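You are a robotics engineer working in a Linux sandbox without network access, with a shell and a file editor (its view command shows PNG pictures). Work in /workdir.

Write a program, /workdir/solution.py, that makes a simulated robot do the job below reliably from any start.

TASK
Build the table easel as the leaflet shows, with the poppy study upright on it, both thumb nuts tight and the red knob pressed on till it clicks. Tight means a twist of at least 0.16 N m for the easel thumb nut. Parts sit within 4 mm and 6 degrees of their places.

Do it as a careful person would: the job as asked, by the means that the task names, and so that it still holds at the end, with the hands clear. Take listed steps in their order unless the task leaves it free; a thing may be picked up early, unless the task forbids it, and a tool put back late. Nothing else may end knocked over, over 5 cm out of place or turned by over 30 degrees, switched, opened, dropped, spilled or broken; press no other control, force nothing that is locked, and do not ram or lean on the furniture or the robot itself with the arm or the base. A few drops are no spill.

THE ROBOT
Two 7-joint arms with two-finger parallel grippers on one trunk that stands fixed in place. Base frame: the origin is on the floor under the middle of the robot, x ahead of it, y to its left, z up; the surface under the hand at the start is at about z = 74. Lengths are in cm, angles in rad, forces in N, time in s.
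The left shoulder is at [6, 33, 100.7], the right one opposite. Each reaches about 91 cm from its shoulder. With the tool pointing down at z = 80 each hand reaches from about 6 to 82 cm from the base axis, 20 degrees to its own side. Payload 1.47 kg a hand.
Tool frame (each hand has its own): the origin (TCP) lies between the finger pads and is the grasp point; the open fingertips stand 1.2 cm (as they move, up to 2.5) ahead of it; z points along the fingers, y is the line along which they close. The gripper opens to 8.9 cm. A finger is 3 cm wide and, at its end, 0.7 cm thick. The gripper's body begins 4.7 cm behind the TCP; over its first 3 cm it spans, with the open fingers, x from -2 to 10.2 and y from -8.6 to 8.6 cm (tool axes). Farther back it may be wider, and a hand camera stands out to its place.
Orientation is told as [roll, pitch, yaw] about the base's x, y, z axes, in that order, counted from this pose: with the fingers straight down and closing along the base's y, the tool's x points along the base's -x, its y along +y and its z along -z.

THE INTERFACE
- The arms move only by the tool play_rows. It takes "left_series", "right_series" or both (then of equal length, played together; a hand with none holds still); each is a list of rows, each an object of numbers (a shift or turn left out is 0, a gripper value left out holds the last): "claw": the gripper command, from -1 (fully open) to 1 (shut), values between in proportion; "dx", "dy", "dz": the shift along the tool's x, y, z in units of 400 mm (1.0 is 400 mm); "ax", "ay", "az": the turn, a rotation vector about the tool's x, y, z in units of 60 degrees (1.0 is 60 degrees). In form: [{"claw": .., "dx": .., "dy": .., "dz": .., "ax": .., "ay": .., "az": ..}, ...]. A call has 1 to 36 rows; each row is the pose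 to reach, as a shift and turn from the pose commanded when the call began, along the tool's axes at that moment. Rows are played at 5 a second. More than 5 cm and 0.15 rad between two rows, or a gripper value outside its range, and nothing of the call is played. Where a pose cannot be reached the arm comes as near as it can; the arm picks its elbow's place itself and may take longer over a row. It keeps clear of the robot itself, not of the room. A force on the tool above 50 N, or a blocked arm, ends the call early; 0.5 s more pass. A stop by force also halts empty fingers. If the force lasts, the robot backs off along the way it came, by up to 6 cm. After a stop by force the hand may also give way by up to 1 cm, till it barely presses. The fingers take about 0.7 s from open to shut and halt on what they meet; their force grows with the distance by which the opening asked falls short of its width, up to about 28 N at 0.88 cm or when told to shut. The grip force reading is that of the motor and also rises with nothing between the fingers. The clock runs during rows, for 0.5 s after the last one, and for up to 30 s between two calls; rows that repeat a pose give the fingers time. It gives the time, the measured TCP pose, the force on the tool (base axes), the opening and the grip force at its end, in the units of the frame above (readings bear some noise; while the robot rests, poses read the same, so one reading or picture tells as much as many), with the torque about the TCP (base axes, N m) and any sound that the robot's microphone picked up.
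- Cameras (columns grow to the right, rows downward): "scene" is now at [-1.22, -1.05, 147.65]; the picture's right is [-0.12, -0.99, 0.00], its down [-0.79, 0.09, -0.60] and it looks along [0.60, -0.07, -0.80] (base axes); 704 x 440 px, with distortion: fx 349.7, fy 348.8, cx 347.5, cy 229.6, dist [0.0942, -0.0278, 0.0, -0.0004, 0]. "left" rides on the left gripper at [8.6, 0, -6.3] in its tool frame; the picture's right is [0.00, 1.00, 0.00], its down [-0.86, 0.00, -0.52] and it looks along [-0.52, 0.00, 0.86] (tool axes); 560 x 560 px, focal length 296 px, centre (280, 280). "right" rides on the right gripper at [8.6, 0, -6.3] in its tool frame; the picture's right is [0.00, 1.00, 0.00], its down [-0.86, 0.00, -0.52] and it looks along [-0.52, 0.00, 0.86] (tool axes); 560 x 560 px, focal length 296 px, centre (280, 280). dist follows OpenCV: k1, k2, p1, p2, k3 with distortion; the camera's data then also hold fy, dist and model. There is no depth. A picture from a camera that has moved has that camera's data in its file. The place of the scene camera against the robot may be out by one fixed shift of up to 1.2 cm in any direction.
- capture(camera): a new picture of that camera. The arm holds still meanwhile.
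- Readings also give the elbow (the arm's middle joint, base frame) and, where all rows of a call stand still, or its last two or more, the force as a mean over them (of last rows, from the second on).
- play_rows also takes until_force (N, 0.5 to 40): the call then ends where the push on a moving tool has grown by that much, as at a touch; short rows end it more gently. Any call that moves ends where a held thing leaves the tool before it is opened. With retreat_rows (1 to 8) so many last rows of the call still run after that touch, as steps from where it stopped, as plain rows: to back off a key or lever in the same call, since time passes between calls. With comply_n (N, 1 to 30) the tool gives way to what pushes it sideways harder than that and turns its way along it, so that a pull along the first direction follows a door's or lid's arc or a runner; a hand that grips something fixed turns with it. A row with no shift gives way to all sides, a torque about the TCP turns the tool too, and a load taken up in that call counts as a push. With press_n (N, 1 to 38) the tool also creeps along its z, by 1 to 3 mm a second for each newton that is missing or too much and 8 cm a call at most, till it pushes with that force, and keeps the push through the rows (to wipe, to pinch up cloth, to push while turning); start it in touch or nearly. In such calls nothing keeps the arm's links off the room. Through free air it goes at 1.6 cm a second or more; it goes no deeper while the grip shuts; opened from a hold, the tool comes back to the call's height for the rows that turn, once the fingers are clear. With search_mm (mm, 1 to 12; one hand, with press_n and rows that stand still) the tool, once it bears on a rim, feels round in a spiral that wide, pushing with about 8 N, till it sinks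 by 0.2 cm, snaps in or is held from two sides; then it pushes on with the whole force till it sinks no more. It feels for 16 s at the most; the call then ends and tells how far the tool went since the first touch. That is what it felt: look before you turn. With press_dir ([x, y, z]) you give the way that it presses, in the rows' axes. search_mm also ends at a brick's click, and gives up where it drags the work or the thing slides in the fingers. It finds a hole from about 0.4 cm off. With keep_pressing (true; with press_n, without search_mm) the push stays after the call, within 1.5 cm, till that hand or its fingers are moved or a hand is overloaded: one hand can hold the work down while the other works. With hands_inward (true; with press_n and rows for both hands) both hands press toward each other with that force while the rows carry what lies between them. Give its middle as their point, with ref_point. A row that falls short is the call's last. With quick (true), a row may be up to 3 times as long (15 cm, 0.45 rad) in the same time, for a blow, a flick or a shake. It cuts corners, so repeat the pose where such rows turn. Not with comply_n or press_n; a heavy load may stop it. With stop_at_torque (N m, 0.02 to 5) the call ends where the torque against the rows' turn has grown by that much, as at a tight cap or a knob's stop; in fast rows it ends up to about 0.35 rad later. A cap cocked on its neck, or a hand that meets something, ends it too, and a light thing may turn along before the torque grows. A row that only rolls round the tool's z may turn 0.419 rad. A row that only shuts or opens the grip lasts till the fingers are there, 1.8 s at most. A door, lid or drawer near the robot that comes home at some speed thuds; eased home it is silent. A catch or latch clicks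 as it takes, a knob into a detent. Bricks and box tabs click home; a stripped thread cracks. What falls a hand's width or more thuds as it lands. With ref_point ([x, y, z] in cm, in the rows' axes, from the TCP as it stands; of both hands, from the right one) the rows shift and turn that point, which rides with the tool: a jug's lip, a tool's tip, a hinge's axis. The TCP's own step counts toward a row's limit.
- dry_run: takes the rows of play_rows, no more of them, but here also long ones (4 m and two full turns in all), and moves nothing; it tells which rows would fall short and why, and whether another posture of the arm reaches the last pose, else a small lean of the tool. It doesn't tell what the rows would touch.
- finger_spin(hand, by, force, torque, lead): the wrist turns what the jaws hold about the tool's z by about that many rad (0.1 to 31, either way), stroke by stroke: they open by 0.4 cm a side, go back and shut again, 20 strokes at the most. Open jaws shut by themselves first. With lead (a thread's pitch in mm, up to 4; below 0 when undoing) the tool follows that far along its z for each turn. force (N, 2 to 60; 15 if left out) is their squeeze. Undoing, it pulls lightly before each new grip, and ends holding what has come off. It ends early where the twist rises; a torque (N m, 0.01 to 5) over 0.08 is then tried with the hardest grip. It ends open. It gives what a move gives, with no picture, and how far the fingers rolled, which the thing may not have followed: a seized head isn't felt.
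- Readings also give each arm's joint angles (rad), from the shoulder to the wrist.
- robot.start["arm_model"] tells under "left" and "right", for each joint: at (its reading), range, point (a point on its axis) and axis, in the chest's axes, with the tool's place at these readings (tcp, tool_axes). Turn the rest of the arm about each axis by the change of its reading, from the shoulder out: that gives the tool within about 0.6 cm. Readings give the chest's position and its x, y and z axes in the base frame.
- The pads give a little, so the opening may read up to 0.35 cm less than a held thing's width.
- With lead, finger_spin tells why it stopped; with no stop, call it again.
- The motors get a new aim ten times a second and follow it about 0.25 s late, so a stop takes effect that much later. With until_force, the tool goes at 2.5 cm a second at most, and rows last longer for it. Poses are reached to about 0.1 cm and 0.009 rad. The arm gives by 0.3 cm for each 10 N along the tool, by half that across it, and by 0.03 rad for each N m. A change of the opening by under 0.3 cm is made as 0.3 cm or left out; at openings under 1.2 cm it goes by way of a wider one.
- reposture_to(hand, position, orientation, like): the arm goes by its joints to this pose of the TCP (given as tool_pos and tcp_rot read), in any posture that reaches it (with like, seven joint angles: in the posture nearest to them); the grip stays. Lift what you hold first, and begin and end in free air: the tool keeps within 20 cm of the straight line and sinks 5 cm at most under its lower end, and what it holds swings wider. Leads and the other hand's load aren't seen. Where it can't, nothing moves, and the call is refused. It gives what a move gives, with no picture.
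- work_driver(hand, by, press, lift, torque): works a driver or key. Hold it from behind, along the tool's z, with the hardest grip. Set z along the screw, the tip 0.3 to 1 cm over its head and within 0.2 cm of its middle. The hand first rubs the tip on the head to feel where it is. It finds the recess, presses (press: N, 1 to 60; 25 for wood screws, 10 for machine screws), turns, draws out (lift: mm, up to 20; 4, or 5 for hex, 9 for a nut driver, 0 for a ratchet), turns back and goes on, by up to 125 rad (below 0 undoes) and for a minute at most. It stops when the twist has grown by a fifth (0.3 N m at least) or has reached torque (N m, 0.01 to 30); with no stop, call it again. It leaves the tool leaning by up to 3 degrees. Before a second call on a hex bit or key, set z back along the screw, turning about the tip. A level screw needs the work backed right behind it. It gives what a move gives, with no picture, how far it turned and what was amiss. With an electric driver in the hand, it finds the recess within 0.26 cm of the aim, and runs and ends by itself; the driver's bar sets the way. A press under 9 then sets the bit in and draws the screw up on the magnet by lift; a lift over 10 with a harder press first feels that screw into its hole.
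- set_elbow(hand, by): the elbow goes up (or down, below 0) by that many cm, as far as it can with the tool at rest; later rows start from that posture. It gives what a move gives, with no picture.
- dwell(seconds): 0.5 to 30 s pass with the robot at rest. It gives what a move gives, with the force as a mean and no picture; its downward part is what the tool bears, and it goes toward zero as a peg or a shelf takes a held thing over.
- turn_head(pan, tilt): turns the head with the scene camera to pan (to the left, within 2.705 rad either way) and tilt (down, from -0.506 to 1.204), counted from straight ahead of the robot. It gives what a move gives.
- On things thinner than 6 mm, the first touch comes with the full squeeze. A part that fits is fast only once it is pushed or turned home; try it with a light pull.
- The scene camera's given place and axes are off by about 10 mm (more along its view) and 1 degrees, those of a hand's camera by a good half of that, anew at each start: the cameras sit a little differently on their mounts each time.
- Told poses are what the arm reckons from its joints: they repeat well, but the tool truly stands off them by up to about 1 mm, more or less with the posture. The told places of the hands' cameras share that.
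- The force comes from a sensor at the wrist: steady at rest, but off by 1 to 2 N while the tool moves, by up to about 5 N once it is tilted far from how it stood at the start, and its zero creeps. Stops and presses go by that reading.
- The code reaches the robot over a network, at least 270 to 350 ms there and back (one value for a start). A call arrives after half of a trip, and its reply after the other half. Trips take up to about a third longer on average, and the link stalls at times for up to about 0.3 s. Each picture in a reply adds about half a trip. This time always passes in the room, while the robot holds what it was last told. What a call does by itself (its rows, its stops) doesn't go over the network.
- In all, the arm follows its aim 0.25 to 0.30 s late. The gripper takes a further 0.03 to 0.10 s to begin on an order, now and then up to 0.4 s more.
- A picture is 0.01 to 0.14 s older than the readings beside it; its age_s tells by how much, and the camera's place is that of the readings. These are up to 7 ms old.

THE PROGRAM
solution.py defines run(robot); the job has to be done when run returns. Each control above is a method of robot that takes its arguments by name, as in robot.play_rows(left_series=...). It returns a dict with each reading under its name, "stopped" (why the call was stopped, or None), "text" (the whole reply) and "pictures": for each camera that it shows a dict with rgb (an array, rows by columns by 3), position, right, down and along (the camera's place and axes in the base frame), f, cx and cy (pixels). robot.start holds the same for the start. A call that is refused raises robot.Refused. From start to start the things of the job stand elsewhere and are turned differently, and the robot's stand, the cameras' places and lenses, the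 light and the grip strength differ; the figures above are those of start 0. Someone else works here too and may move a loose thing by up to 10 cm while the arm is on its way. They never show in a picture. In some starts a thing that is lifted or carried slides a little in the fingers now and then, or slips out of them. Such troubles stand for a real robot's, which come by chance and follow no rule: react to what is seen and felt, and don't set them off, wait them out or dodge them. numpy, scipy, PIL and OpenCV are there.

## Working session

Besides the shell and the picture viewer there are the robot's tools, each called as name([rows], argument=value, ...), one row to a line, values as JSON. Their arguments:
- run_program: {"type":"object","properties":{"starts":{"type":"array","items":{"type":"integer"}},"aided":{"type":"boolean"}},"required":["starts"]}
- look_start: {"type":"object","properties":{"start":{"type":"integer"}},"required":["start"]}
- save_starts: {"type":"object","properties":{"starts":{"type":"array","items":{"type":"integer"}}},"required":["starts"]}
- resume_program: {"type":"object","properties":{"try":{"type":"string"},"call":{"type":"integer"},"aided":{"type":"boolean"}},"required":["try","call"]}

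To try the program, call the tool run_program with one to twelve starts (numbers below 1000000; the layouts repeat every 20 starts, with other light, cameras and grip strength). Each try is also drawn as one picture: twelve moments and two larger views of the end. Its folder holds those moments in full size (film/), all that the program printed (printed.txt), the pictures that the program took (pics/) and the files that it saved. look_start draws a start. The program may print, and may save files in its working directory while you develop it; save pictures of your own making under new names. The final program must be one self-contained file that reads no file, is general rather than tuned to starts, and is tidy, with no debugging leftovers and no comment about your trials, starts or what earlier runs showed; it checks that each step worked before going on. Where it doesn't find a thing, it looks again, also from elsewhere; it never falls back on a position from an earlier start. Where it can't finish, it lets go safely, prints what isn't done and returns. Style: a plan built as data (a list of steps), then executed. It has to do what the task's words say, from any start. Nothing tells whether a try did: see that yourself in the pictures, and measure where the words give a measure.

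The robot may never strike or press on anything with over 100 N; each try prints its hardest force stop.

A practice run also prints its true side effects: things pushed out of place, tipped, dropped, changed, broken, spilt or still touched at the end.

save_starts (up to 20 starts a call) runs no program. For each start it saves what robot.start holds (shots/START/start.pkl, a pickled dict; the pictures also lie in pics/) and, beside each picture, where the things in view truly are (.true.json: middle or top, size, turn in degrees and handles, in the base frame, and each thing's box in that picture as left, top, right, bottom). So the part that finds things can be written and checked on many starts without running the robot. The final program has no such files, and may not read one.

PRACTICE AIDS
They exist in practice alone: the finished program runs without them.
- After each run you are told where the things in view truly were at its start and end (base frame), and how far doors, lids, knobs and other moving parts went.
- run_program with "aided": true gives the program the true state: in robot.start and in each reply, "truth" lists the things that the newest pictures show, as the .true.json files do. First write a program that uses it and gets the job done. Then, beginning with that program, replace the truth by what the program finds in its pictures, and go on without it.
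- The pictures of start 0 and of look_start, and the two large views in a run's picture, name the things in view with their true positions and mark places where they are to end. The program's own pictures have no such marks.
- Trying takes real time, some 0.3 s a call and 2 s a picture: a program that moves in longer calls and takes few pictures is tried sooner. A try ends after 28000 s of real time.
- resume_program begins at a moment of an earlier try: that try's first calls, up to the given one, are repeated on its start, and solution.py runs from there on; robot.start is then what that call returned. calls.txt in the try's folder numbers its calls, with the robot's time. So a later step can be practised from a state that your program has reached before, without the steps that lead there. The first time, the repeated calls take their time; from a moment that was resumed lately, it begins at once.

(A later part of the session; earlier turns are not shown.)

```bash
cd /workdir; ls; wc -l src/*.py; ls runs | tail -20
```

```text
all.py
ba0.py
cal006.pkl
cal12L.npy
cal12left.npy
cal12right.npy
d1.py
d2.py
d3.py
d4.py
d5.py
dev.py
devrun.py
e1.py
e2.py
ed.py
fake.py
fk.sh
geo.py
ih.py
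k1.py
kin0.py
lg.sh
lib0.py
logger.py
mk.py
montage.py
mx.py
p1.py
pics
q1.py
q2.py
rp.py
runs
sh.py
shots
solution.py
src
st.py
start0
t0.py
t1.py
t2.py
t3.py
t4.py
t5.py
t6.py
t7.py
t8.py
v
x1.py
x2.py
zm.py
   185 src/a_math.py
   123 src/b_shapes.py
    29 src/c_hand.py
   272 src/d_vision.py
   218 src/e_arm.py
   221 src/f_parts.py
   252 src/g_scene.py
   243 src/h_motion.py
   262 src/i_handle.py
   464 src/j_build.py
  2269 total
010_start3
011_start9
012_start2
012_start3
012_start9
013_start9
014_start9
015_start9
016_start20
016_start21
016_start25
016_start28
016_start30
016_start31
016_start32
016_start33
016_start35
016_start37
016_start38
016_start39
```

```bash
cd /workdir; cat src/a_math.py src/b_shapes.py src/c_hand.py src/d_vision.py
```

```text
"""Builds the table easel from its loose parts, in the order of the leaflet.

The hand cameras are calibrated on the fingers and the easel base. Every part is found by its
colour and outline and then located by fitting its edges. A part is gripped in a way that suits
both its pick-up and its place, lined up with its place by sight, and pushed home by feel.
Lengths are in cm, angles in rad, poses are 4 x 4 matrices in the robot's base frame.
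"""
import collections
import functools
import itertools
from dataclasses import dataclass

import cv2
import numpy as np
from scipy import ndimage
from scipy.sparse.csgraph import dijkstra
from scipy.spatial.transform import Rotation

# ---------------------------------------------------------------------------- poses and boxes

X, Y, Z = np.eye(3)
SAME = np.eye(4)
PI = np.pi
TABLE = 74.0


def unit(v):
    v = np.asarray(v, float)
    return v / np.maximum(np.linalg.norm(v, axis=-1, keepdims=True), 1e-12)


def pose(position=(0, 0, 0), axes=None):
    T = np.eye(4)
    T[:3, 3] = position
    if axes is not None:
        T[:3, :3] = axes
    return T


def shift(x=0.0, y=0.0, z=0.0):
    return pose((x, y, z))


def turn(axis, angle):
    return pose(axes=cv2.Rodrigues(np.asarray(axis, float) * angle)[0])


def inv(T):
    return pose(-T[:3, :3].T @ T[:3, 3], T[:3, :3].T)


def moved(T, points):
    return np.asarray(points, float) @ T[:3, :3].T + T[:3, 3]


def from_twist(v):
    """The pose for a shift (first three numbers) and a rotation vector (last three)."""
    return pose(v[:3], cv2.Rodrigues(np.array(v[3:], float))[0])


def to_twist(T):
    return np.r_[T[:3, 3], Rotation.from_matrix(T[:3, :3]).as_rotvec()]


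def gap(A, B):
    """Distance and angle between two poses."""
    v = to_twist(inv(A) @ B)
    return np.linalg.norm(v[:3]), np.linalg.norm(v[3:])


def between(A, B, shares):
    v = to_twist(inv(A) @ B)
    return [A @ from_twist(v * s) for s in shares]


def yaw_of(T):
    return np.arctan2(T[1, 0], T[0, 0])


def along(T, way, shares):
    """The pose, or each of the poses, shifted by each share of a vector."""
    poses = np.repeat(np.asarray(T)[..., None, :, :], len(shares), -3)
    poses[..., :3, 3] += np.outer(shares, way)
    return poses


def aligned(T, other, axis):
    """The axes of T, turned just enough to share one of their own directions with the other pose."""
    a, b = T[:3, :3] @ axis, other[:3, :3] @ axis
    return turn(unit(np.cross(a, b)), np.arccos(np.clip(a @ b, -1, 1)))[:3, :3] @ T[:3, :3]


def wrapped(angle):
    return (angle + PI) % (2 * PI) - PI


class Boxes:
    """A set of oriented boxes: middles, axes (as columns) and half sizes."""

    def __init__(self, middle=(), axes=(), half=()):
        self.middle = np.reshape(np.asarray(middle, float), (-1, 3))
        self.axes = np.reshape(np.asarray(axes, float), (-1, 3, 3))
        self.half = np.reshape(np.asarray(half, float), (-1, 3))

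    @staticmethod
    def of(*corner_pairs):
        lo, hi = np.array(corner_pairs, float).transpose(1, 0, 2)
        return Boxes((lo + hi) / 2, [np.eye(3)] * len(lo), abs(hi - lo) / 2)

    @staticmethod
    def join(sets):
        sets = [Boxes()] + list(sets)
        return Boxes(*(np.concatenate([getattr(s, k) for s in sets])
                       for k in ("middle", "axes", "half")))

    def __len__(self):
        return len(self.middle)

    def __add__(self, other):
        return Boxes.join([self, other])

    def __getitem__(self, index):
        return Boxes(self.middle[index], self.axes[index], self.half[index])

    def at(self, T):
        """The boxes carried to one pose, or to each of several poses in turn."""
        T = np.reshape(T, (-1, 1, 4, 4))
        middle = (T[..., :3, :3] @ self.middle[..., None])[..., 0] + T[..., :3, 3]
        return Boxes(middle, T[..., :3, :3] @ self.axes, np.tile(self.half, (len(T), 1)))

    def grown(self, by):
        return Boxes(self.middle, self.axes, np.maximum(self.half + by, 0.01))

    def extent(self):
        return (abs(self.axes) @ self.half[..., None])[..., 0]

    def corners(self):
        signs = np.array(list(itertools.product((-1, 1), repeat=3)))
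        return self.middle[:, None] + (self.half[:, None] * signs) @ self.axes.transpose(0, 2, 1)

    def hide(self, points, eye):
        """Which of the points have a box between them and the eye."""
        if not len(self) or not len(points):
            return np.zeros(len(points), bool)
        start = ((eye - self.middle)[:, None] @ self.axes)
        way = (points - eye) @ self.axes
        way = np.where(abs(way) < 1e-9, 1e-9, way)
        a, b = (-self.half[:, None] - start) / way, (self.half[:, None] - start) / way
        enter, leave = np.minimum(a, b).max(2), np.maximum(a, b).min(2)
        return ((enter < leave) & (enter < 1) & (leave > 0)).any(0)

    def touch(self, others, within=0.0):
        return bool((self.clearance(others, within + 0.1) < within).any())

    def gaps(self, poses, others, enough=3.0):
        """The least gap to the others, with the boxes carried to each of the poses."""
        return self.at(poses).clearance(others, enough).reshape(-1, len(self)).min(1)

    def clearance(self, others, enough=3.0):
        """For each box its gap to the nearest of the others, by separating axes."""
        result = np.full(len(self), float(enough))
        if not len(self) or not len(others):
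            return result
        near = np.ones((len(self), len(others)), bool)
        mine, theirs = self.extent() + enough, others.extent()
        for k in range(3):
            near &= (abs(self.middle[:, k, None] - others.middle[:, k])
                     < mine[:, k, None] + theirs[:, k])
        i, j = np.nonzero(near)
        C = self.axes[i].transpose(0, 2, 1) @ others.axes[j]
        t = ((others.middle[j] - self.middle[i])[:, None] @ self.axes[i])[:, 0]
        a, b, A = self.half[i], others.half[j], abs(C)
        best = np.maximum((abs(t) - a - (A @ b[..., None])[..., 0]).max(1),
                          (abs(t[:, None] @ C)[:, 0] - b - (a[:, None] @ A)[:, 0]).max(1))
        for m, n in itertools.product(range(3), repeat=2):
            m1, m2, n1, n2 = (m + 1) % 3, (m + 2) % 3, (n + 1) % 3, (n + 2) % 3
            apart = (abs(t[:, m2] * C[:, m1, n] - t[:, m1] * C[:, m2, n])
                     - a[:, m1] * A[:, m2, n] - a[:, m2] * A[:, m1, n]
                     - b[:, n1] * A[:, m, n2] - b[:, n2] * A[:, m, n1])
            length = np.sqrt(np.maximum(1 - C[:, m, n] ** 2, 0))
            best = np.maximum(best, np.where(length > 0.05, apart / (length + 1e-9), -np.inf))
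        np.minimum.at(result, i, best)
        return result


# ---------------------------------------------------------------------------- shapes

def spread(n):
    """n numbers in 0..1 such that those under any limit lie evenly along the list."""
    return (np.arange(n) * 0.61803398875 + 0.3) % 1


class Shape:
    """What a thing looks like (edge points, round flanks) and the room that it takes (boxes)."""
    SPACING = 0.12

    def __init__(self):
        self.edges = np.zeros((0, 14))    # point, tangent, the two faces' normals, rank, spacing
        self.flanks = []
        self.marks = []
        self.hull = Boxes()
        self.core = Boxes()

    @property
    def body(self):
        """The hull without pegs and studs."""
        volume = self.hull.half.prod(1)
        return self.hull[volume > 0.03 * volume.max()]

    def mark(self, colour, normal, *points):
        """Points that show a telling colour from the side of the normal."""
        self.marks.append((colour, np.array(points, float), normal))
        return self

    def _add(self, points, tangents, normal_a, normal_b, spacing):
        n = len(points)
        columns = [np.broadcast_to(v, (n, 3)) for v in (points, tangents, normal_a, normal_b)]
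        self.edges = np.vstack([self.edges, np.column_stack(columns + [spread(n), [spacing] * n])])
        return self

    def line(self, a, b, normal_a, normal_b):
        a, b = np.asarray(a, float), np.asarray(b, float)
        length = np.linalg.norm(b - a)
        inset = min(0.12, length / 3) / length
        shares = np.linspace(inset, 1 - inset, max(1, int(length / self.SPACING) - 1))
        return self._add(a + shares[:, None] * (b - a), unit(b - a), normal_a, normal_b,
                         self.SPACING)

    def ring(self, middle, axis, radius, hole=False, faces=((1, 0), (0, 1))):
        """A round edge; faces gives its two faces' normals as (along the axis, outward)."""
        n = max(24, int(2 * PI * radius / self.SPACING))
        a = (np.arange(n)[:, None] + 0.5) * 2 * PI / n
        u = unit(np.cross(axis, X if abs(axis[0]) < 0.5 else Y))
        out = np.cos(a) * u + np.sin(a) * np.cross(axis, u)
        normals = [unit(s * axis + r * out) for s, r in (((1, 0), (1, 0)) if hole else faces)]
        return self._add(middle + radius * out, np.cross(axis, out), *normals, 2 * PI * radius / n)

    def window(self, x, y, z, half_x, half_y, side=1):
        """The rim of an oblong hole in a level face."""
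        c = [(x + i * half_x, y + j * half_y, z) for i, j in ((-1, -1), (1, -1), (1, 1), (-1, 1))]
        for k in range(4):
            self.line(c[k - 1], c[k], side * Z, side * Z)
        return self

    def prism(self, outline, axis, lo, hi, ends=(True, True)):
        """A counter-clockwise outline, drawn out along x (outline in y, z) or z (in x, y)."""
        u, v, w = (Y, Z, X) if axis == "x" else (X, Y, Z)
        corners = np.array([a * u + b * v for a, b in outline])
        sides = np.roll(corners, -1, 0) - corners
        normals = unit(np.cross(sides, w))
        for k, corner in enumerate(corners):
            for level, face in itertools.compress(((lo, -w), (hi, w)), ends):
                self.line(corner + level * w, corner + sides[k] + level * w, normals[k], face)
            if np.cross(normals[k - 1], normals[k]) @ w > 0.55:
                self.line(corner + lo * w, corner + hi * w, normals[k - 1], normals[k])
        return self

    def solid(self, lo, hi):
        self.hull += Boxes.of((lo, hi))
        self.core += Boxes.of((lo, hi)).grown(-0.03)
        return self

    def block(self, lo, hi):
        outline = [(lo[0], lo[1]), (hi[0], lo[1]), (hi[0], hi[1]), (lo[0], hi[1])]
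        return self.prism(outline, "z", lo[2], hi[2]).solid(lo, hi)

    def rod(self, radius, lo, hi, axis=Z, ends=(True, True)):
        """A cylinder about an axis through the origin."""
        self.flanks.append((lo * axis, hi * axis, radius))
        for level, side, shown in zip((lo, hi), (-1, 1), ends):
            if shown:
                self.ring(level * axis, side * axis, radius)
        upright = np.eye(4) if axis[2] else turn(X, -PI / 2)
        for angle in np.arange(4) * PI / 4 if radius > 1.5 else (0, PI / 2):
            wide, narrow = radius * np.array((0.97, 0.4) if radius > 1.5 else (1.0, 0.65))
            self.hull += Boxes.of(((-wide, -narrow, lo), (wide, narrow, hi))).at(
                upright @ turn(Z, angle))
        inner = 0.68 * radius
        self.core += Boxes.of(((-inner, -inner, lo + 0.03), (inner, inner, hi - 0.03))).at(upright)
        return self

    def outline(self, eye, spacing):
        """Points and tangents of the edges that face the eye, about spacing (rad) apart."""
        e = self.edges
        sight = eye - e[:, :3]
        distance = np.linalg.norm(sight, axis=1)
        facing = np.maximum((e[:, 6:9] * sight).sum(1), (e[:, 9:12] * sight).sum(1)) / distance
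        across = np.linalg.norm(np.cross(e[:, 3:6], sight), axis=1) / distance
        keep = (facing > 0.03) & (e[:, 12] * spacing < e[:, 13] * across / distance)
        points, tangents = [e[keep, :3]], [e[keep, 3:6]]
        for a, b, radius in self.flanks:
            axis = unit(b - a)
            out = eye - a - axis * ((eye - a) @ axis)
            far = np.linalg.norm(out)
            if far > 1.2 * radius:
                away = np.linalg.norm(eye - (a + b) / 2)
                n = max(1, int(np.linalg.norm(b - a) * far / away ** 2 / spacing))
                line = a + (np.arange(n)[:, None] + 0.5) / n * (b - a)
                for side in (-1, 1):
                    lean = radius / far
                    normal = (lean * out + side * np.sqrt(1 - lean ** 2) * np.cross(axis, out))
                    points.append(line + radius * normal / far)
                    tangents.append(np.tile(axis, (n, 1)))
        points, tangents = np.vstack(points), np.vstack(tangents)
        keep = ~self.core.hide(points, eye)
        return points[keep], tangents[keep]


# ---------------------------------------------------------------------------- the gripper

DOWN = np.diag([-1.0, 1.0, -1.0])
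CAMERA = shift(8.62, 0, -6.28) @ turn(Y, -0.5439) @ turn(Z, PI / 2)
WIDE_OPEN = 8.9
TIP_CORNER = 1.35


def finger_reach(opening):
    """How far the fingertips stand ahead of the TCP; they swing on 5.5 cm links."""
    return np.sqrt(5.5 ** 2 - (opening / 2 - 0.904) ** 2) - 2.954


def hand_boxes(opening):
    """The gripper in its tool frame: fingertips, pads, knuckles, body, and last the camera."""
    tip, pad = finger_reach(opening), opening / 2
    fingers = [((-wide, side * pad, tip - root), (wide, side * (pad + thick), tip - end))
               for wide, thick, root, end in ((TIP_CORNER, 0.65, 0.3, 0), (1.6, 0.65, 1.3, 0.3),
                                              (1.6, 1.25, 3.7, 1.3), (1.3, 2.2, 5.0, 3.7))
               for side in (-1, 1)]
    links = 6 + 0.3 * opening
    return Boxes.of(*fingers, ((-1.3, -links, -9.5), (1.3, -pad, tip - 5)),
                    ((-1.3, pad, -9.5), (1.3, links, tip - 5)),
                    ((-2.1, -4, -7.7), (2.1, 4, -4.7)), ((-3.8, -5, -15), (3.8, 5, -7.7)),
                    ((-5.8, -3, -11.7), (-3.3, 3, -8)), ((-4.2, -4.2, -29), (4.2, 4.2, -15)),
                    ((3.5, -0.7, -12.5), (6.5, 0.7, -9.3)), ((6.5, -0.7, -10.5), (8.5, 0.7, -7.8)),
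                    ((7.5, -1.5, -9.4), (11.0, 1.5, -5.8)))


# ---------------------------------------------------------------------------- fitting edges

COLOURS = dict(    # lower and upper bounds on View.tint
    table=((-0.9, -0.06, -0.09), (0.5, 0.065, 0.11)),
    beech=((-0.45, 0.06, 0.05), (0.5, 0.3, 0.32)),
    walnut=((-2.0, 0.08, -0.15), (-0.28, 0.38, 0.22)),
    brass=((-1.5, -0.15, 0.36), (1.0, 0.4, 3.0)),
    red=((-2.0, 0.45, -1.0), (1.0, 3.0, 0.03)),
    clay=((-3.0, 0.38, -0.05), (1.0, 1.2, 0.5)),
    green=((-3.0, -3.0, -0.3), (0.0, -0.16, 0.2)),
    white=((-1.5, -0.15, -1.0), (1.0, 0.1, -0.1)),
    poppy=((-2.0, 0.3, -1.0), (1.0, 3.0, 1.0)),
    dark=((-5.0, -1.0, -1.0), (-0.55, 1.0, 1.0)))


class Guess:
    """A pose, with what is expected of it: a home pose and the covariance of a twist from there."""

    def __init__(self, T=SAME, cm=0.1, rad=0.01):
        self.T = self.nominal = T
        self.doubt(cm, rad)

    def doubt(self, cm, rad, loose=1):
        """Opens the pose to a new fit. In the directions marked loose it is expected where it
        last was, in the others where it nominally belongs."""
        self.home = self.nominal @ from_twist(to_twist(inv(self.nominal) @ self.T) * loose)
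        self.cov = np.diag(np.r_[np.ones(3) * cm, np.ones(3) * rad] ** 2)

    def settle(self, loose):
        """Takes it as having moved for good in the directions marked loose."""
        self.nominal = self.nominal @ from_twist(to_twist(inv(self.nominal) @ self.T) * loose)


def resolve(chain):
    """The product of a chain of poses and guesses, and the frame of each guess in it."""
    T, frames = np.eye(4), []
    for link in chain:
        T = T @ (link.T if isinstance(link, Guess) else link)
        if isinstance(link, Guess):
            frames.append((link, T))
    return T, frames


class View:
    """One picture, with the chain of poses that leads to its camera. The lens is a guess whose
    shift along x stands for the relative error of the told focal length."""
    MIX = np.float32([[0.33, 0.45, 0.22], [1.3, -1.3, 0.0], [0.45, 0.45, -0.9]])

    def __init__(self, picture, chain, lens, robot):
        self.rgb = np.asarray(picture["rgb"])[..., :3]
        self.chain, self.lens, self.robot = chain, lens, robot
        self.told_f = float(picture["f"])
        self.centre = np.array([picture["cx"], picture["cy"]], float) - 0.5
        self.size = np.array(self.rgb.shape[1::-1])
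        mixed = cv2.transform(self.rgb.astype(np.float32), self.MIX)
        smooth = cv2.GaussianBlur(mixed, (0, 0), 0.6)
        smooth[..., 1:] = cv2.GaussianBlur(mixed[..., 1:], (0, 0), 1.0)
        light = cv2.blur(smooth[..., 0], (21, 21))[..., None] + 40
        self.slopes = [cv2.Scharr(smooth, cv2.CV_32F, *d) / (32 * light) for d in ((1, 0), (0, 1))]

    @property
    def T(self):
        return resolve(self.chain)[0]

    @property
    def f(self):
        return self.told_f * (1 + self.lens.T[0, 3])

    def project(self, points):
        local = moved(inv(self.T), points)
        depth = np.maximum(local[..., 2:], 1e-3)
        return self.f * local[..., :2] / depth + self.centre, depth[..., 0]

    def contains(self, pixels, border=4):
        return ((pixels > border) & (pixels < self.size - 1 - border)).all(-1)

    def clear_of(self, boxes):
        """A mask of the pixels that none of the boxes covers."""
        mask = np.ones(self.rgb.shape[:2], np.uint8)
        for corners in moved(inv(self.T), boxes.corners()):
            a, b = corners[corners[:, 2] > 1, None], corners[corners[:, 2] <= 1]
            if len(a):
                cuts = a + (b - a) * (1 - a[..., 2:]) / (b - a)[..., 2:]
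                points = np.vstack([a[:, 0], cuts.reshape(-1, 3)])
                pixels = self.f * points[:, :2] / points[:, 2:] + self.centre
                cv2.fillConvexPoly(mask, cv2.convexHull(np.int32(pixels.round())), 0)
        return mask

    def tint(self):
        """Log brightness, red over green and green over blue, against the table nearby."""
        logs = np.log(cv2.GaussianBlur(self.rgb.astype(np.float32), (0, 0), 0.8) + 8)
        tint = cv2.transform(logs, np.float32([[1 / 3] * 3, [1, -1, 0], [0, 1, -1]]))
        coarse = tint[4::8, 4::8]
        top = 1 - self.clear_of(Boxes.of(((40, -56, TABLE - 1), (86, 40, TABLE))))
        sample = coarse[(top * self.clear_of(self.robot))[4::8, 4::8] & (coarse[..., 2] > 0.12) > 0]
        sample = sample[::1 + len(sample) // 600] if len(sample) else coarse[::3, ::3].reshape(-1, 3)
        kin = np.exp(-(((sample[:, None] - sample) / (0.25, 0.02, 0.03)) ** 2).sum(2) / 2)
        table = sample[kin.sum(1).argmax()]
        for width in (12, 7, 4):
            like = np.exp(-(((coarse - table) / (0.25, 0.025, 0.05)) ** 2).sum(2) / 2)
            table = ((cv2.GaussianBlur(like[..., None] * coarse, (0, 0), width) + 0.01 * table)
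                     / (cv2.GaussianBlur(like, (0, 0), width)[..., None] + 0.01))
        return tint - cv2.resize(np.float32(table), tuple(self.size))

    def shows(self, colour):
        return cv2.inRange(self.tint, *COLOURS[colour]) // 255

    def strength(self, pixels, normals, reach):
        """How clear an edge lies at each step along the normals, from -reach to reach."""
        steps = np.arange(-reach, reach + 1, dtype=np.float32)
        grid = pixels[:, None] + steps[:, None] * normals[:, None]
        along = (normals[:, ::-1] * (1, -1))[:, None]
        grids = [np.float32(grid + k * along) for k in (-1.3, 0, 1.3)]
        gx, gy = (sum(cv2.remap(s, g, None, cv2.INTER_LINEAR) for g in grids) / 3
                  for s in self.slopes)
        nx, ny = np.float32(normals.T)[:, :, None, None]
        across = np.linalg.norm(gx * nx + gy * ny, axis=2)
        return np.maximum(across - 0.5 * np.linalg.norm(gx * ny - gy * nx, axis=2), 0)


class Sighting:
    """The edges of one shape that a view should show, and where the picture has them."""
    STEP = 4.0
    FAINT = 0.02

    def __init__(self, view, shape, chain, blockers=None):
        self.view, self.shape, self.chain = view, shape, chain
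        self.blockers = Boxes() if blockers is None else blockers
        self.select()

    def select(self):
        T, eye = resolve(self.chain)[0], self.view.T[:3, 3]
        points, tangents = self.shape.outline(moved(inv(T), eye), self.STEP / self.view.f)
        pixels, depth = self.view.project(moved(T, points))
        keep = np.flatnonzero(self.view.contains(pixels) & (depth > 2))
        keep = keep[~self.blockers.hide(moved(T, points[keep]), eye)]
        self.points, self.tangents = points[keep], tangents[keep]
        self.miss = np.full(len(keep), np.inf)
        self.trust = np.zeros(len(keep))

    def __len__(self):
        return len(self.points)

    def linearise(self, free):
        """Pixels, edge normals, and how the edges move along those with the free guesses."""
        T, own = resolve(self.chain)
        C, others = resolve(self.view.chain)
        world = moved(T, self.points)
        local = moved(inv(C), world)
        flat = local[:, :2] / local[:, 2:]
        t = self.tangents @ T[:3, :3].T @ C[:3, :3]
        normals = unit(t[:, :2] - flat * t[:, 2:])[:, ::-1] * (1, -1)
        pull = np.column_stack([normals, -(normals * flat).sum(1)]) * self.view.f / local[:, 2:]
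        pull = pull @ C[:3, :3].T
        J = np.zeros((len(world), 6 * len(free)))
        for frames, sign in ((own, 1), (others, -1)):
            for guess, F in frames:
                if guess in free:
                    k = 6 * free.index(guess)
                    J[:, k:k + 3] += sign * pull @ F[:3, :3]
                    J[:, k + 3:k + 6] += sign * np.cross(world - F[:3, 3], pull) @ F[:3, :3]
        if self.view.lens in free:
            J[:, 6 * free.index(self.view.lens)] = self.view.told_f * (normals * flat).sum(1)
        return self.view.f * flat + self.view.centre, normals, J

    def match(self, reach):
        """Takes for each point the clearest edge nearby."""
        pixels, normals, _ = self.linearise([])
        g = self.view.strength(pixels, normals, int(np.ceil(reach)) + 1)
        left, mid, right = g[:, :-2], g[:, 1:-1], g[:, 2:]
        steps = np.arange(mid.shape[1]) - mid.shape[1] // 2
        peak = (mid >= left) & (mid > right)
        offset = steps + peak * 0.5 * (right - left) / np.maximum(2 * mid - left - right, 1e-9)
        clear = peak * mid ** 2 / (mid ** 2 + self.FAINT ** 2)
        rows, best = np.arange(len(g)), (clear / (1 + (offset / reach * 1.5) ** 2)).argmax(1)
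        self.found = pixels + offset[rows, best, None] * normals
        self.trust = clear[rows, best]
        self.miss = offset[rows, best]

    def support(self):
        """The number of points that lie on an edge of the picture."""
        return float((np.minimum(self.trust / 0.4, 1) * (abs(self.miss) < 1.2)).sum())


def support(sightings):
    """The share of the expected edges that the pictures bear out."""
    return sum(s.support() for s in sightings) / max(sum(len(s) for s in sightings), 12)


def marked(sightings):
    """The share of the shapes' marks that show the colour that they should have."""
    right, count = 0.5, 1
    for s in sightings:
        T, eye = resolve(s.chain)[0], s.view.T[:3, 3]
        for colour, points, normal in s.shape.marks:
            points = moved(T, points)
            pixels, _ = s.view.project(points)
            keep = (s.view.contains(pixels) & ~s.blockers.hide(points, eye)
                    & (unit(eye - points) @ T[:3, :3] @ normal > 0.2))
            if keep.any():
                columns, rows = np.int32(pixels[keep].round()).T
                right, count = right + s.view.shows(colour)[rows, columns].mean(), count + 1
    return right / count


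def search(sightings, guess, cov):
    """Moves a guess to where the edges agree best, anywhere within the covariance."""
    root = np.linalg.cholesky(cov + 1e-12 * np.eye(6))
    tables, slopes = [], []
    parts = [(s, *s.linearise([guess])) for s in sightings if len(s)]
    if not parts:
        return False
    swing = np.percentile(np.linalg.norm(np.vstack([p[3] for p in parts]) @ root, axis=1), 90)
    if swing < 0.8:
        return False
    reach = int(min(3 * swing + 2, 70))
    every = max(1, sum(len(p[0]) for p in parts) // 220)
    for s, pixels, normals, J in parts:
        g = s.view.strength(pixels[::every], normals[::every], reach)
        tables.append(g ** 2 / (g ** 2 + (1.5 * s.FAINT) ** 2))
        slopes.append(J[::every] @ root)
    table, slope = np.vstack(tables), np.float32(np.vstack(slopes))
    table = np.pad(table - ndimage.uniform_filter1d(table, 9) * 0.5, ((0, 0), (1, 1)))
    first = (np.arange(len(table)) * table.shape[1])[:, None]
    random = np.random.default_rng(0)
    tried, blur = np.vstack([np.zeros(6), random.normal(size=(2500, 6)) * 1.2]), min(swing / 4, 4)
    for _ in range(6):
        soft = ndimage.gaussian_filter1d(table, max(blur, 0.6)).ravel()
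        at = np.clip(slope @ np.float32(tried.T) + reach + 1.5, 0, table.shape[1] - 1)
        score = soft[first + at.astype(np.int32)].mean(0)
        score = score / max(score.max(), 1e-6) - 0.008 * (tried ** 2).sum(1)
        best = tried[np.argsort(-score)[:40]]
        stiffness = slope.T @ slope / len(slope) / max(blur, 0.5) ** 2 + 4 * np.eye(6)
        jitter = random.normal(size=(1000, 6)) @ np.linalg.inv(np.linalg.cholesky(stiffness))
        tried, blur = np.vstack([best, np.repeat(best, 25, 0) + 0.6 * jitter]), blur * 0.6
    guess.T = guess.T @ from_twist(root @ best[0])
    return True


def fit(sightings, free, rough=(), reaches=(3.5, 2.5, 1.8)):
    """Adjusts the free guesses so that the edges meet. Each (guess, covariance) in rough is
    searched for first."""
    prior = np.zeros((6 * len(free),) * 2)
    for k, g in enumerate(free):
        prior[6 * k:6 * k + 6, 6 * k:6 * k + 6] = np.linalg.inv(g.cov + 1e-12 * np.eye(6))
    for guess, cov in rough:
        touched = [s for s in sightings if any(link is guess for link in s.chain + s.view.chain)]
        if search(touched, guess, cov):
            for s in touched:
                s.select()
    sightings = [s for s in sightings if len(s)]
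    H = prior
    for reach in reaches:
        for s in sightings:
            s.match(reach)
        for scale in (reach / 2, reach / 3, reach / 3):
            away = np.concatenate([to_twist(inv(g.home) @ g.T) for g in free])
            H, b = prior.copy(), -prior @ away
            for s in sightings:
                pixels, normals, J = s.linearise(free)
                s.miss = ((s.found - pixels) * normals).sum(1)
                weight = 1.5 * s.trust / (1 + (s.miss / scale) ** 2) ** 2
                H += J.T @ (weight[:, None] * J)
                b += J.T @ (weight * s.miss)
            for g, step in zip(free, np.linalg.solve(H, b).reshape(-1, 6)):
                g.T = g.T @ from_twist(step)
    cov = np.linalg.inv(H)
    for k, g in enumerate(free):
        g.home, g.cov = g.T, cov[6 * k:6 * k + 6, 6 * k:6 * k + 6]
```

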